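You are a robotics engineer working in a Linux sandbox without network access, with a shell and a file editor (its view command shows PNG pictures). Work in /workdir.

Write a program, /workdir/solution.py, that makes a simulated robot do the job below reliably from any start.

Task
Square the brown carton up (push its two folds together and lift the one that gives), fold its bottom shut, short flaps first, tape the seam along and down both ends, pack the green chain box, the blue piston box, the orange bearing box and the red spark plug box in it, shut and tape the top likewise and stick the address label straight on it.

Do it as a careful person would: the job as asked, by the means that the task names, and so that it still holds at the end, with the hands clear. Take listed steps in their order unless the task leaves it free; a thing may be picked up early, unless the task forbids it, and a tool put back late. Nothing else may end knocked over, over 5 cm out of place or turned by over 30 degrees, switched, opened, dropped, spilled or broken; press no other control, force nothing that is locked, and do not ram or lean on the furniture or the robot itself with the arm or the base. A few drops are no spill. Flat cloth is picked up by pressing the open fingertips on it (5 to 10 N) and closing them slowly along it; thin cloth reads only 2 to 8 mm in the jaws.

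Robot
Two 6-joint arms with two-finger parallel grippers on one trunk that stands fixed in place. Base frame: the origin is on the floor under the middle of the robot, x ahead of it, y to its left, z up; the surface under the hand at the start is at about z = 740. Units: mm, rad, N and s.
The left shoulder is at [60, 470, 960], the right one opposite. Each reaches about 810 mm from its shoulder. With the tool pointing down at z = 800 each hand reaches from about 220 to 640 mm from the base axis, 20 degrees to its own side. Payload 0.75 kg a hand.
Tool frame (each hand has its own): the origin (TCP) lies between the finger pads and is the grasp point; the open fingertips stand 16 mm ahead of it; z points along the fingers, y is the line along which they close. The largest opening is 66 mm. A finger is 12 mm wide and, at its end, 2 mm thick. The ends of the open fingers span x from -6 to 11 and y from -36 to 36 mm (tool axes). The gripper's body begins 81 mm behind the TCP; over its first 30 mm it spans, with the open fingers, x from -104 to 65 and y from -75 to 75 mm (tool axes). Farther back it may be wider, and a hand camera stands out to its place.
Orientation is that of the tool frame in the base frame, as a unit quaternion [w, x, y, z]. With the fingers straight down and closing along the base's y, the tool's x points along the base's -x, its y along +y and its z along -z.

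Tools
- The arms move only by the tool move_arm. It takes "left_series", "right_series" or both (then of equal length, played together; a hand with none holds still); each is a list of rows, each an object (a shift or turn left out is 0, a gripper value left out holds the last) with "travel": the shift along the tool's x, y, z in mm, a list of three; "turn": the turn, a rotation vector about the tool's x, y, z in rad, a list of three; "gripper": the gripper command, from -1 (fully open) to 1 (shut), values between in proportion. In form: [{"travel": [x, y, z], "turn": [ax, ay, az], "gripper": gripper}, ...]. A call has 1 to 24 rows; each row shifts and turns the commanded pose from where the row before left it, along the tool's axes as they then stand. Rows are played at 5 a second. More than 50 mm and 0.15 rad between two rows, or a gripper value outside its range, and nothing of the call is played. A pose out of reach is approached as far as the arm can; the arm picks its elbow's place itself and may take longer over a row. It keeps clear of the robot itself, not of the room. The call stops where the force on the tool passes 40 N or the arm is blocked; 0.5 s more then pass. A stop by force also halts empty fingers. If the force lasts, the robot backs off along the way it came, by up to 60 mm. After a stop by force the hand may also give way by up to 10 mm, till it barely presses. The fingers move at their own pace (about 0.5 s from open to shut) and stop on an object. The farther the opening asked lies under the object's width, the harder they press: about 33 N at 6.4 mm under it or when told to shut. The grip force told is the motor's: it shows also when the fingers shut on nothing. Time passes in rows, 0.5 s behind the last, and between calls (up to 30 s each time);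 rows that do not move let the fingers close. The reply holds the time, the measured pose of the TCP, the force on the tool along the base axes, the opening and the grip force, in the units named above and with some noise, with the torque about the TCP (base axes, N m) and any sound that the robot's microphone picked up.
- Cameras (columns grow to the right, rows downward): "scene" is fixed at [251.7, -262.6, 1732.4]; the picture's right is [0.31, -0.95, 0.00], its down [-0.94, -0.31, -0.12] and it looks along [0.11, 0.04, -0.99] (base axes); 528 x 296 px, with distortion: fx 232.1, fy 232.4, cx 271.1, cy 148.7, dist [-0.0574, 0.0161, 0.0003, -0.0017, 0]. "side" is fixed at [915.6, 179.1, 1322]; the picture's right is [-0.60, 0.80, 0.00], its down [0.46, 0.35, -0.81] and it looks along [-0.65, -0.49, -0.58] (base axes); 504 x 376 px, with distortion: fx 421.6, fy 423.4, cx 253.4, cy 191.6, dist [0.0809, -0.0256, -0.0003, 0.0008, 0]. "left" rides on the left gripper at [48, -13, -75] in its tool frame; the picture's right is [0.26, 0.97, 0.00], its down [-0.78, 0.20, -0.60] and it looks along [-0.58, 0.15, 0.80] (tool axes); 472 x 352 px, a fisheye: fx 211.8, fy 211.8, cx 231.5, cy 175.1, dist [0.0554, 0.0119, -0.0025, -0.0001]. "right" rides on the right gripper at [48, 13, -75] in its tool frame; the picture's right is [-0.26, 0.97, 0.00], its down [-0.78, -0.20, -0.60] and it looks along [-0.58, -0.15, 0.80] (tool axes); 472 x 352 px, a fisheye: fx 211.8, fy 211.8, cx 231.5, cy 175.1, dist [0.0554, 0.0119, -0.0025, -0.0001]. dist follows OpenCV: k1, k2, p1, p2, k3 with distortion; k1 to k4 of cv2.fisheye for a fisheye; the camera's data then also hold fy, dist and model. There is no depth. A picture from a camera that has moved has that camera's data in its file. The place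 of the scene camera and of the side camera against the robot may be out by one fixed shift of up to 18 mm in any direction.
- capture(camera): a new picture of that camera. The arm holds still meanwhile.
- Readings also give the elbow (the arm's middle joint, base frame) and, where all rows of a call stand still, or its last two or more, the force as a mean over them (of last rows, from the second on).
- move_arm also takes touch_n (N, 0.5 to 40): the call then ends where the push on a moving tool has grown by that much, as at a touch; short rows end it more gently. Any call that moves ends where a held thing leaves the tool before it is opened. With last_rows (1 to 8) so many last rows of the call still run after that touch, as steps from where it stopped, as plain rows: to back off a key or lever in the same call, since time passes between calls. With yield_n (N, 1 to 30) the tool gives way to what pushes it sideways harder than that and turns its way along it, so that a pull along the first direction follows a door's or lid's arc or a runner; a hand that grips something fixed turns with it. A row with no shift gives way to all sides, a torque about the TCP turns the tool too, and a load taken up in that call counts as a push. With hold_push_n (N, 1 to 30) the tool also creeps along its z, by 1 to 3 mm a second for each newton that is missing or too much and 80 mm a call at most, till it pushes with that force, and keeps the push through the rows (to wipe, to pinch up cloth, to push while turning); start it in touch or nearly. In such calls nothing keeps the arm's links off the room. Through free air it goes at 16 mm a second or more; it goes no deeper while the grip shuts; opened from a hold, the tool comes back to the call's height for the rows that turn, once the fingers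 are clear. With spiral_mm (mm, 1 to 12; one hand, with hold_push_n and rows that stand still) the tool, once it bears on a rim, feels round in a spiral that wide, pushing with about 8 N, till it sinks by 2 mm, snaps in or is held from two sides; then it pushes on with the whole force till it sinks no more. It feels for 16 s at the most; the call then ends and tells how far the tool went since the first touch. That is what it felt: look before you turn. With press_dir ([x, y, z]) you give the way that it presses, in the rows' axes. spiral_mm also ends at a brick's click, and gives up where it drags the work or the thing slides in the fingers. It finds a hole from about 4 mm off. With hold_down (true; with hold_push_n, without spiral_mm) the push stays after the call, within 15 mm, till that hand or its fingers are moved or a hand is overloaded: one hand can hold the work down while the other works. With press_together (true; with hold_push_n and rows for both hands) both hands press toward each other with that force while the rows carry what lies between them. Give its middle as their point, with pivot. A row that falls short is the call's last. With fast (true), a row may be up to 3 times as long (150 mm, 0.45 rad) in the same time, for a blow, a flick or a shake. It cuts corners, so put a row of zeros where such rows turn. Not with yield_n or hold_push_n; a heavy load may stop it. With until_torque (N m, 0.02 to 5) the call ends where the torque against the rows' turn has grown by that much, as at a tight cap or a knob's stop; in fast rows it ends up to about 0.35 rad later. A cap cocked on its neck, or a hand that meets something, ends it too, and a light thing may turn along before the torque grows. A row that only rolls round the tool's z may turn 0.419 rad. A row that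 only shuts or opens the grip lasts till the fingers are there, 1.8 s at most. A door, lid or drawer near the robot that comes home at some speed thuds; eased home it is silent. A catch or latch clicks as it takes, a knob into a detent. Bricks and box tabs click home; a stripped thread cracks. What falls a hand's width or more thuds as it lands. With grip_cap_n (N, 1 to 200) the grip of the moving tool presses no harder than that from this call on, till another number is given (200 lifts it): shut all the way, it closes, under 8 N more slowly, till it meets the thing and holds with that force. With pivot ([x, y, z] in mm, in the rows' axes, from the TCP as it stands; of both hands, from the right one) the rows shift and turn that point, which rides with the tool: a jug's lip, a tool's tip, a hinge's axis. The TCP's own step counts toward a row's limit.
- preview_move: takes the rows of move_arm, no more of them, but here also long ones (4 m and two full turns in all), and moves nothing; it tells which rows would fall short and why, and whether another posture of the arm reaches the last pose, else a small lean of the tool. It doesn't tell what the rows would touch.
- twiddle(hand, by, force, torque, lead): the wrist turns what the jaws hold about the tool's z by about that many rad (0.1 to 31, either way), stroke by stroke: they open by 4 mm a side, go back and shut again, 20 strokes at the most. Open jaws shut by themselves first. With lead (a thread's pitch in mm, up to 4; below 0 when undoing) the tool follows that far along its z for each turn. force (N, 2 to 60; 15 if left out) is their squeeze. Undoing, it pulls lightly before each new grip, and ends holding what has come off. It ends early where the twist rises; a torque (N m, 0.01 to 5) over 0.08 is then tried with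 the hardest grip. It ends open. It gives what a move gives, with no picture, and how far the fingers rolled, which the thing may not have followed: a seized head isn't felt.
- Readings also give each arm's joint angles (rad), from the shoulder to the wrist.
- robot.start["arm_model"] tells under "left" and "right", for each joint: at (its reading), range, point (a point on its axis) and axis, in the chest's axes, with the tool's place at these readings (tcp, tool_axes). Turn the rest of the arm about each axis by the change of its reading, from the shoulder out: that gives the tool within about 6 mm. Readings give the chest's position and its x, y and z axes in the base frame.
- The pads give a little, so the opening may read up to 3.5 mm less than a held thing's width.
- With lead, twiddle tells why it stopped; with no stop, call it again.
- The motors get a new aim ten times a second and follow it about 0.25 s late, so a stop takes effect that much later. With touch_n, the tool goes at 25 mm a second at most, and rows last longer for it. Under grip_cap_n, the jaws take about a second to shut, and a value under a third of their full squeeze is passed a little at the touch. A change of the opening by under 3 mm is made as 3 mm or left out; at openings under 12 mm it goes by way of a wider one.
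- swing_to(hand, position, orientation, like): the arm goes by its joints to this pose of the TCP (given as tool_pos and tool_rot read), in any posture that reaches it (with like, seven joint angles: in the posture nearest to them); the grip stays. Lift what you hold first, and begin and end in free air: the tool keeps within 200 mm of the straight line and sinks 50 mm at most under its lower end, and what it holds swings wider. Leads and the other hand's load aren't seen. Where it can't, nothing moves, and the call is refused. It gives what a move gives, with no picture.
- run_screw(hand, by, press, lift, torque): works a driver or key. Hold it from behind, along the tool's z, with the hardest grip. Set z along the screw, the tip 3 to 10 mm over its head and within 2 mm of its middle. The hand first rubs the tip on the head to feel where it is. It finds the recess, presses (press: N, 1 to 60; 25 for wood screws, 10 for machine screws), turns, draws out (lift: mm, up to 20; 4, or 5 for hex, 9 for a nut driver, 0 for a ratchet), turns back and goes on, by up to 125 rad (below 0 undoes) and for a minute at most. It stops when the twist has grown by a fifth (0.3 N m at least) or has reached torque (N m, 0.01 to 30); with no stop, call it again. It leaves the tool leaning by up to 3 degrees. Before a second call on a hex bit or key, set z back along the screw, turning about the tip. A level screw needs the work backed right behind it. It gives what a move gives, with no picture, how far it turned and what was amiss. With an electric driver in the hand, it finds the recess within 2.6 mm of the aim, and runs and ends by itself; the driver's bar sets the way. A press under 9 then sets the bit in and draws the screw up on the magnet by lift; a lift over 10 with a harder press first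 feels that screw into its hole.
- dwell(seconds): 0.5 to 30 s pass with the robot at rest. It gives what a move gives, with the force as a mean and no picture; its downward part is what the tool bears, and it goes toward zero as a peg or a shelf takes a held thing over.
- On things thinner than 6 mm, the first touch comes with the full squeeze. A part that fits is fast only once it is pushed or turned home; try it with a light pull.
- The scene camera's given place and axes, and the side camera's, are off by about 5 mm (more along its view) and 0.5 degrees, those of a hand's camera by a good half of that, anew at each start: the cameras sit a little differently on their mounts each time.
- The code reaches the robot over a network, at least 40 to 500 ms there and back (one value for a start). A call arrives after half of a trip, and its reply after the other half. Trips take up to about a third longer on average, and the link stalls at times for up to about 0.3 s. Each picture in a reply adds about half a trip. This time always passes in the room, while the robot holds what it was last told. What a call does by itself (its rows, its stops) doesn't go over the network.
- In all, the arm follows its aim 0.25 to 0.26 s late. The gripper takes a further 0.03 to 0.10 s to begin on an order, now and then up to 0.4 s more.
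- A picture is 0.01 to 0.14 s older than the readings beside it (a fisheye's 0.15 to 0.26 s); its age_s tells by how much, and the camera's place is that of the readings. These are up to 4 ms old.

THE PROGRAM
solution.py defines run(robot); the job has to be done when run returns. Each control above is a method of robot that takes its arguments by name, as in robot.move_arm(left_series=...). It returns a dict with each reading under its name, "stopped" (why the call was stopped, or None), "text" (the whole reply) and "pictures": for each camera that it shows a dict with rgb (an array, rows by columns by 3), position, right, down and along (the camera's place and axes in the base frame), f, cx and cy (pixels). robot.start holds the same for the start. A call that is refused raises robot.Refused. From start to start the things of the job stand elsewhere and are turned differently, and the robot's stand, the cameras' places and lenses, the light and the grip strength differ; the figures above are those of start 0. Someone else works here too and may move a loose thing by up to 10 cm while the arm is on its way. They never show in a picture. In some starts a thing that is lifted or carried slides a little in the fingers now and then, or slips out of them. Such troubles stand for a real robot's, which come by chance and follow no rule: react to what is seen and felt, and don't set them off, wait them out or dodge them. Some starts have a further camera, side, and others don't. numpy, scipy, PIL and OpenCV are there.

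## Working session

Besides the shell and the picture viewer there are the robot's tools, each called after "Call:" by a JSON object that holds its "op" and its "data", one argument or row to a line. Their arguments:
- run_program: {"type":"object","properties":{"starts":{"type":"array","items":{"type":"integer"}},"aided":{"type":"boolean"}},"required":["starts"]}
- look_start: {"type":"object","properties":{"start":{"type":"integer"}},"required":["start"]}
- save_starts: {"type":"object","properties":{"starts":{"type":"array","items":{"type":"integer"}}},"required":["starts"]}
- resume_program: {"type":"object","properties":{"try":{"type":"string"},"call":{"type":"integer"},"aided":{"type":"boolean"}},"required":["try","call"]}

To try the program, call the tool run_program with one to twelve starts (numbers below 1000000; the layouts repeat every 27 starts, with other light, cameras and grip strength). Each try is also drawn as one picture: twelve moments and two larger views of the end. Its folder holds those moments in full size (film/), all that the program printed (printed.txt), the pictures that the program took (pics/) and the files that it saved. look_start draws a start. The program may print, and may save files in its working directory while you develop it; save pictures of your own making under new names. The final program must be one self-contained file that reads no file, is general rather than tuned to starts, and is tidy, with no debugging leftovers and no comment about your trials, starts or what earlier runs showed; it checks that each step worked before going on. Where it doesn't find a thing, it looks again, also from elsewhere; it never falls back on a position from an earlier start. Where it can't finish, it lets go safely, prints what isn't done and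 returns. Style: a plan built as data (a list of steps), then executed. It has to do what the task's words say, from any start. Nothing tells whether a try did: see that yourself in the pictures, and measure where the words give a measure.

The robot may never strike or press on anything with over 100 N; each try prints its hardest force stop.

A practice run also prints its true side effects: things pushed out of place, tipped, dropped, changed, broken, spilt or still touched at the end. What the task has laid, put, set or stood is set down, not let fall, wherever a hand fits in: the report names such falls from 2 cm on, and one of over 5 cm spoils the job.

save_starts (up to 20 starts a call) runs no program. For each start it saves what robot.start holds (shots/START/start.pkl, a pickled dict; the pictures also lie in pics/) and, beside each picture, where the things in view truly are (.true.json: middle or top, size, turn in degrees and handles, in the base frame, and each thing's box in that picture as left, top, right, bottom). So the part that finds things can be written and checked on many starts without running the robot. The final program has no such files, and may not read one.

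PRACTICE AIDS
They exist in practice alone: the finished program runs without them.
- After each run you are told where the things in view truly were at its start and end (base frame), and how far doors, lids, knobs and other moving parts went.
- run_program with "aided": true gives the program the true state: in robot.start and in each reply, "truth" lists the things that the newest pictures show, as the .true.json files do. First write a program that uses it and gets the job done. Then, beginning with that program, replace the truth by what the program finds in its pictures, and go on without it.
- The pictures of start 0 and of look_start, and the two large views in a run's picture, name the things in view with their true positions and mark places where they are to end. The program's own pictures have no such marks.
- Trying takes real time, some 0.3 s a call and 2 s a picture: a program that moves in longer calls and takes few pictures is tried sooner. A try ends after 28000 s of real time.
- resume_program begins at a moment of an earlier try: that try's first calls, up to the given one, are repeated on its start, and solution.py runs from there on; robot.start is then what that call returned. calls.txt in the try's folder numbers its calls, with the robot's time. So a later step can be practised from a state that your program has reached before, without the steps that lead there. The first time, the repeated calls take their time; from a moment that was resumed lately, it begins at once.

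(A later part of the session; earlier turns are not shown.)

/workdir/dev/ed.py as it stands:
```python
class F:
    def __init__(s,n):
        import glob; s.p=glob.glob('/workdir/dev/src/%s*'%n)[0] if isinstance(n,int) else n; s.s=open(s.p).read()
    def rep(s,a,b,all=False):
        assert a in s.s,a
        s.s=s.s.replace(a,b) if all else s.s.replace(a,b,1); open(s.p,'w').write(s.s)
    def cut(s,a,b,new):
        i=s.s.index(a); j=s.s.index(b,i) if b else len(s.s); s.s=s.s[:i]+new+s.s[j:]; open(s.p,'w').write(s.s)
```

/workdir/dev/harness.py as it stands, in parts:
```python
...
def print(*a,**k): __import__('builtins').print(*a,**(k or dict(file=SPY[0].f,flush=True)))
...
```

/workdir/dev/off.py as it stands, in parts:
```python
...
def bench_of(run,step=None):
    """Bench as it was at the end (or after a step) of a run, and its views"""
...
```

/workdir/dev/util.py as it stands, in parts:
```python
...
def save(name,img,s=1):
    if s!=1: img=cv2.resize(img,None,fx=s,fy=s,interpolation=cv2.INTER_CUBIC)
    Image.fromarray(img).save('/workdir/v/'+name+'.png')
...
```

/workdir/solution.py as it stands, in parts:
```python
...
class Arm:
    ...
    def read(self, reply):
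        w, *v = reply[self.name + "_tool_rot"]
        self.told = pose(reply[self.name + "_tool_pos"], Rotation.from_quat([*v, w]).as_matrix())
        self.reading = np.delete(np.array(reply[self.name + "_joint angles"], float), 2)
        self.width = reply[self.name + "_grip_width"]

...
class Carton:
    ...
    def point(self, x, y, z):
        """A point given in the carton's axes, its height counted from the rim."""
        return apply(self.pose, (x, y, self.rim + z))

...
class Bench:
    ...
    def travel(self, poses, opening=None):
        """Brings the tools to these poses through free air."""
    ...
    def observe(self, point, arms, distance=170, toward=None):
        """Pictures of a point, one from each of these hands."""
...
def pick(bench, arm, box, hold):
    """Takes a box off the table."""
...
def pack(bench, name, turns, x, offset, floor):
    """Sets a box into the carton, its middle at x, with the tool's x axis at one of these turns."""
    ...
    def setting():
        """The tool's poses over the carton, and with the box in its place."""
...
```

View /workdir/runs/097_start222/film.png

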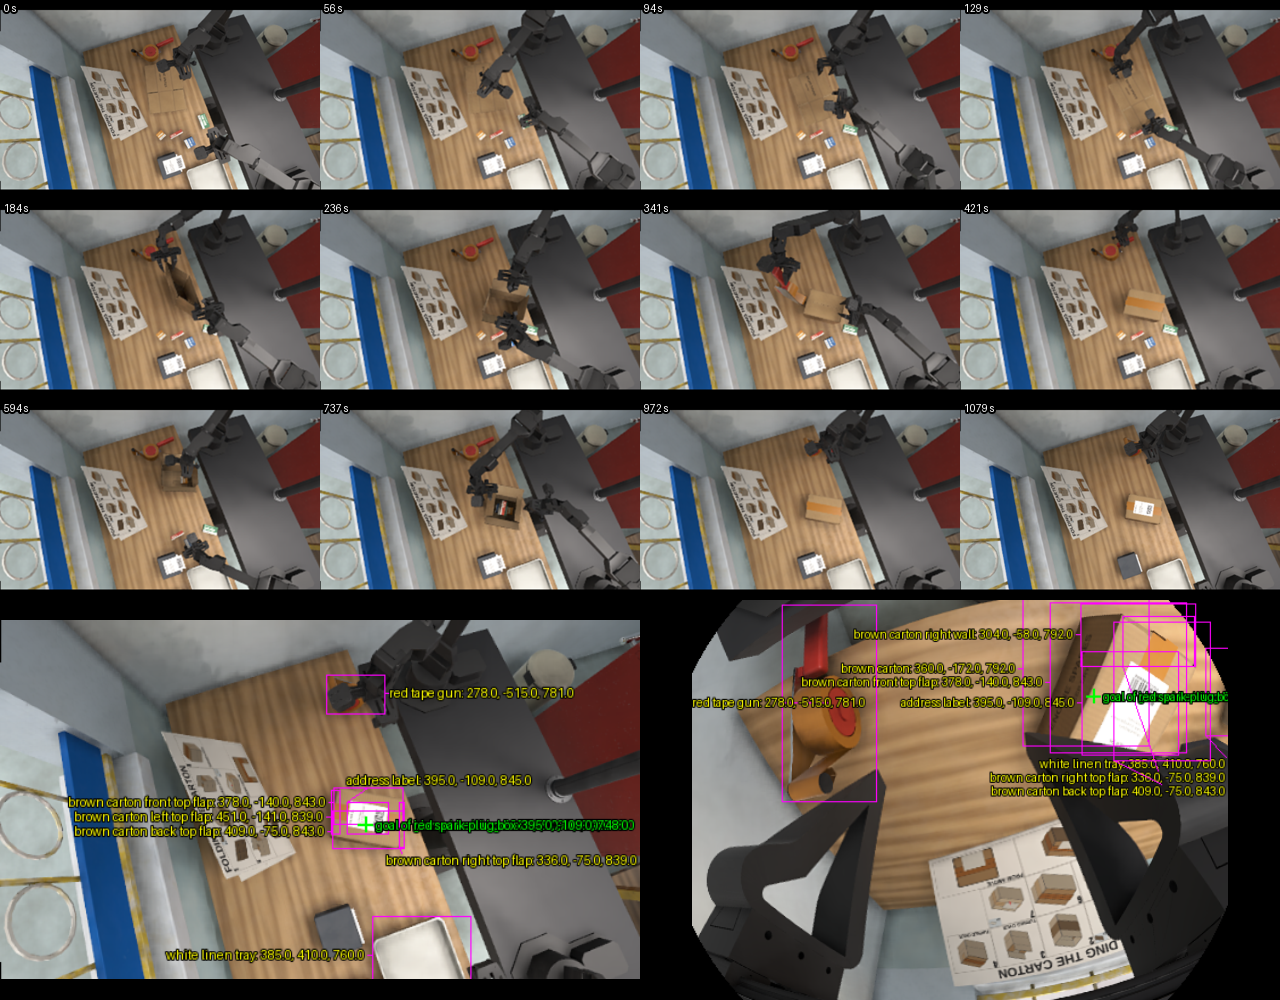

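View /workdir/runs/097_start228/film.png

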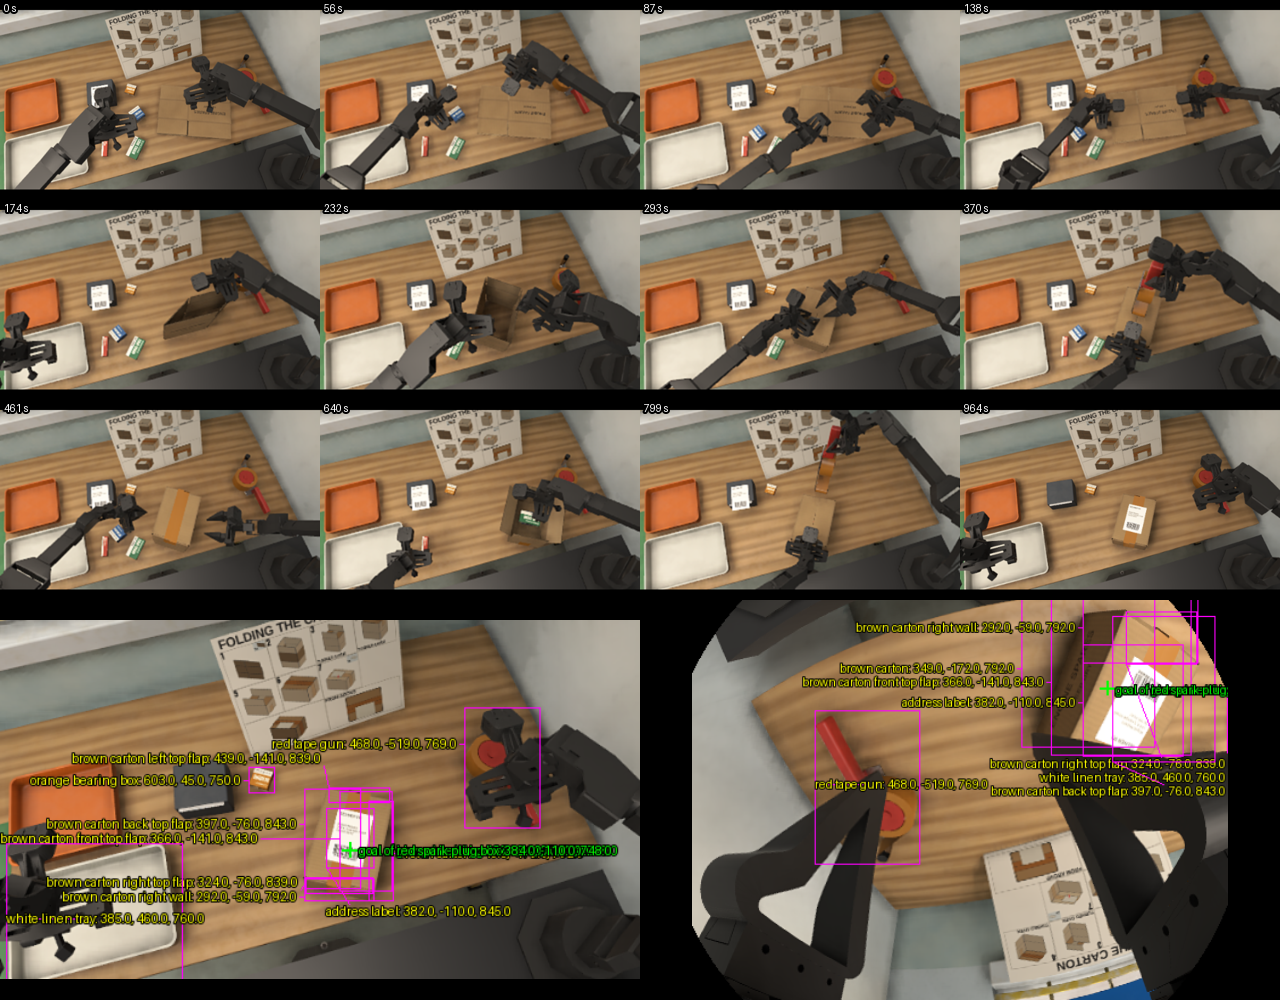

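```bash
cd /workdir; cat > /tmp/fix3.py <<'E'
import sys; sys.path.insert(0,'/workdir/dev')
from ed import F
f=F(7)
f.rep('''        if lies_inside(bench.carton, bench.observe(bench.carton.point(0, 0, 0), [arm], 170)[0], box):
''','''        middle = bench.carton.point(0, 0, 0)
        if bench.packing is box and lies_inside(bench.carton, bench.observe(middle, [arm], 170)[0], box):
''')
f.rep('''    pick(bench, arm, box, hold)
    bench.travel({arm: setting()[0]})
''','''    pick(bench, arm, box, hold)
    bench.packing = box
    bench.travel({arm: setting()[0]})
''')
F(6).rep('''        self.retry = 0''','''        self.packing = None  # the box that was last lifted to go into the carton
        self.retry = 0''')
E
python /tmp/fix3.py; dev/build final; awk 'length>120' solution.py; diff /tmp/final_v3.py solution.py
cat > /tmp/tp.py <<'E'
import sys; sys.path.insert(0,'/workdir/dev')
exec(open('/workdir/dev/off.py').read())
b=bench_of('091_start147','push the carton aside'); b.retry=1; box=b.boxes['orange bearing box']
class Reached(Exception): pass
def stop(*a,**k): raise Reached
lies_inside=lambda *a: True
b.observe=lambda *a,**k:[None]; b.confirm=stop
try: pack(b,box.name,[0],46,16,8); print('never lifted: WRONGLY counted as packed')
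except Reached: print('never lifted: looked for on the table again')
b.packing=box; pack(b,box.name,[0],46,16,8); print('lifted and seen inside: packed', box not in b.loose)
E
timeout 30 dev/py /tmp/tp.py 2>&1 | tail -4; timeout 20 dev/py -c "import runpy; print('run' in runpy.run_path('/workdir/solution.py'))"; grep -n "open(\|truth\|print(" solution.py | cut -c1-130
python - <<'E'
from PIL import Image
S=Image.new('RGB',(1280,800))
for i,n in enumerate((223,224,225,226,227,229,230,231)):
    im=Image.open('/workdir/runs/097_start%d/film.png'%n); S.paste(im.crop((960,400,1280,600)).resize((426,266)),((i%3)*426,(i//3)*266))
S.save('/tmp/ends.png')
E
```

```text
2368 solution.py
1175a1176
>         self.packing = None  # the box that was last lifted to go into the carton
2079c2080,2081
<         if lies_inside(bench.carton, bench.observe(bench.carton.point(0, 0, 0), [arm], 170)[0], box):
---
>         middle = bench.carton.point(0, 0, 0)
>         if bench.packing is box and lies_inside(bench.carton, bench.observe(middle, [arm], 170)[0], box):
2085a2088
>     bench.packing = box
never lifted: looked for on the table again
lifted and seen inside: packed True
True
2194:    print("The label lies %.0f mm along and %.0f mm across from the middle, turned by %.0f degrees." % (x, y, turn))
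2340:        print("Could not %s: %s." % (step.what, trouble))
2368:    print("Not done: %s." % "; ".join(undone) if undone else "The carton is packed and labelled.")
```

View /tmp/ends.png

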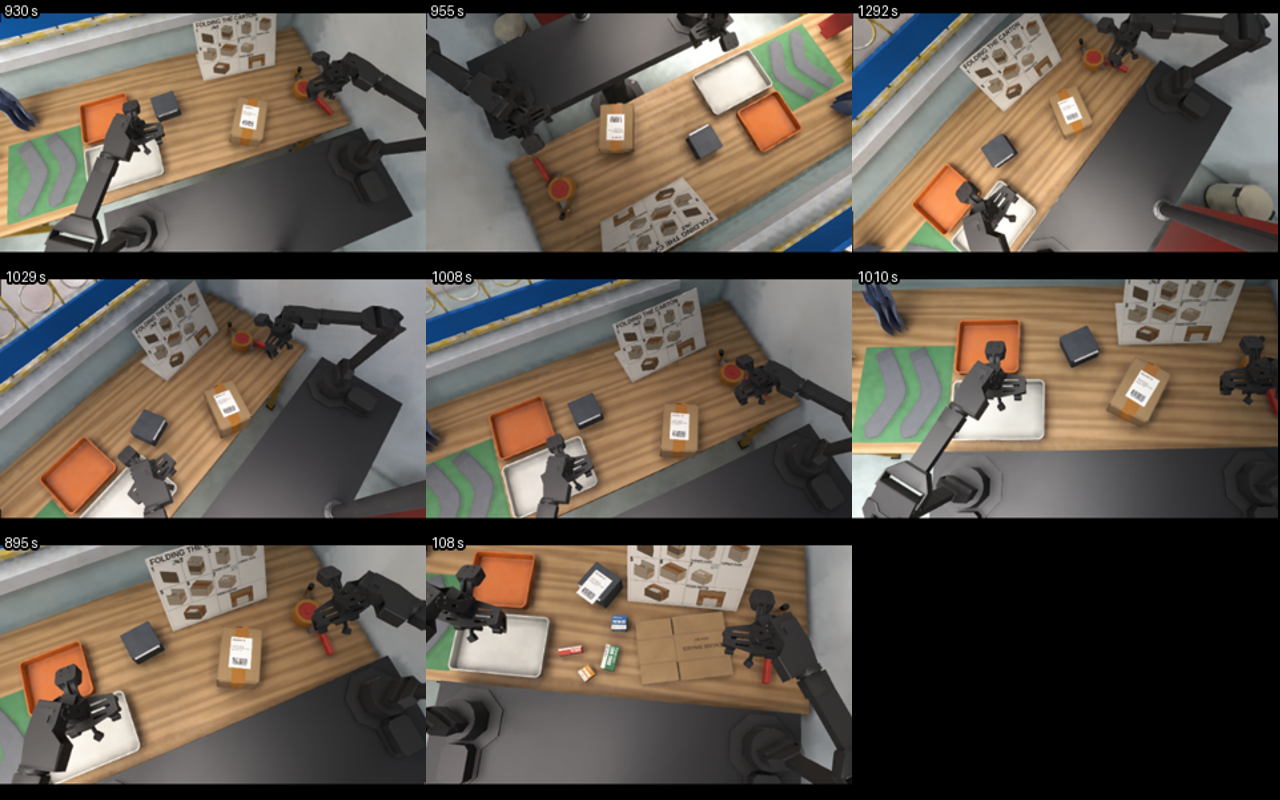

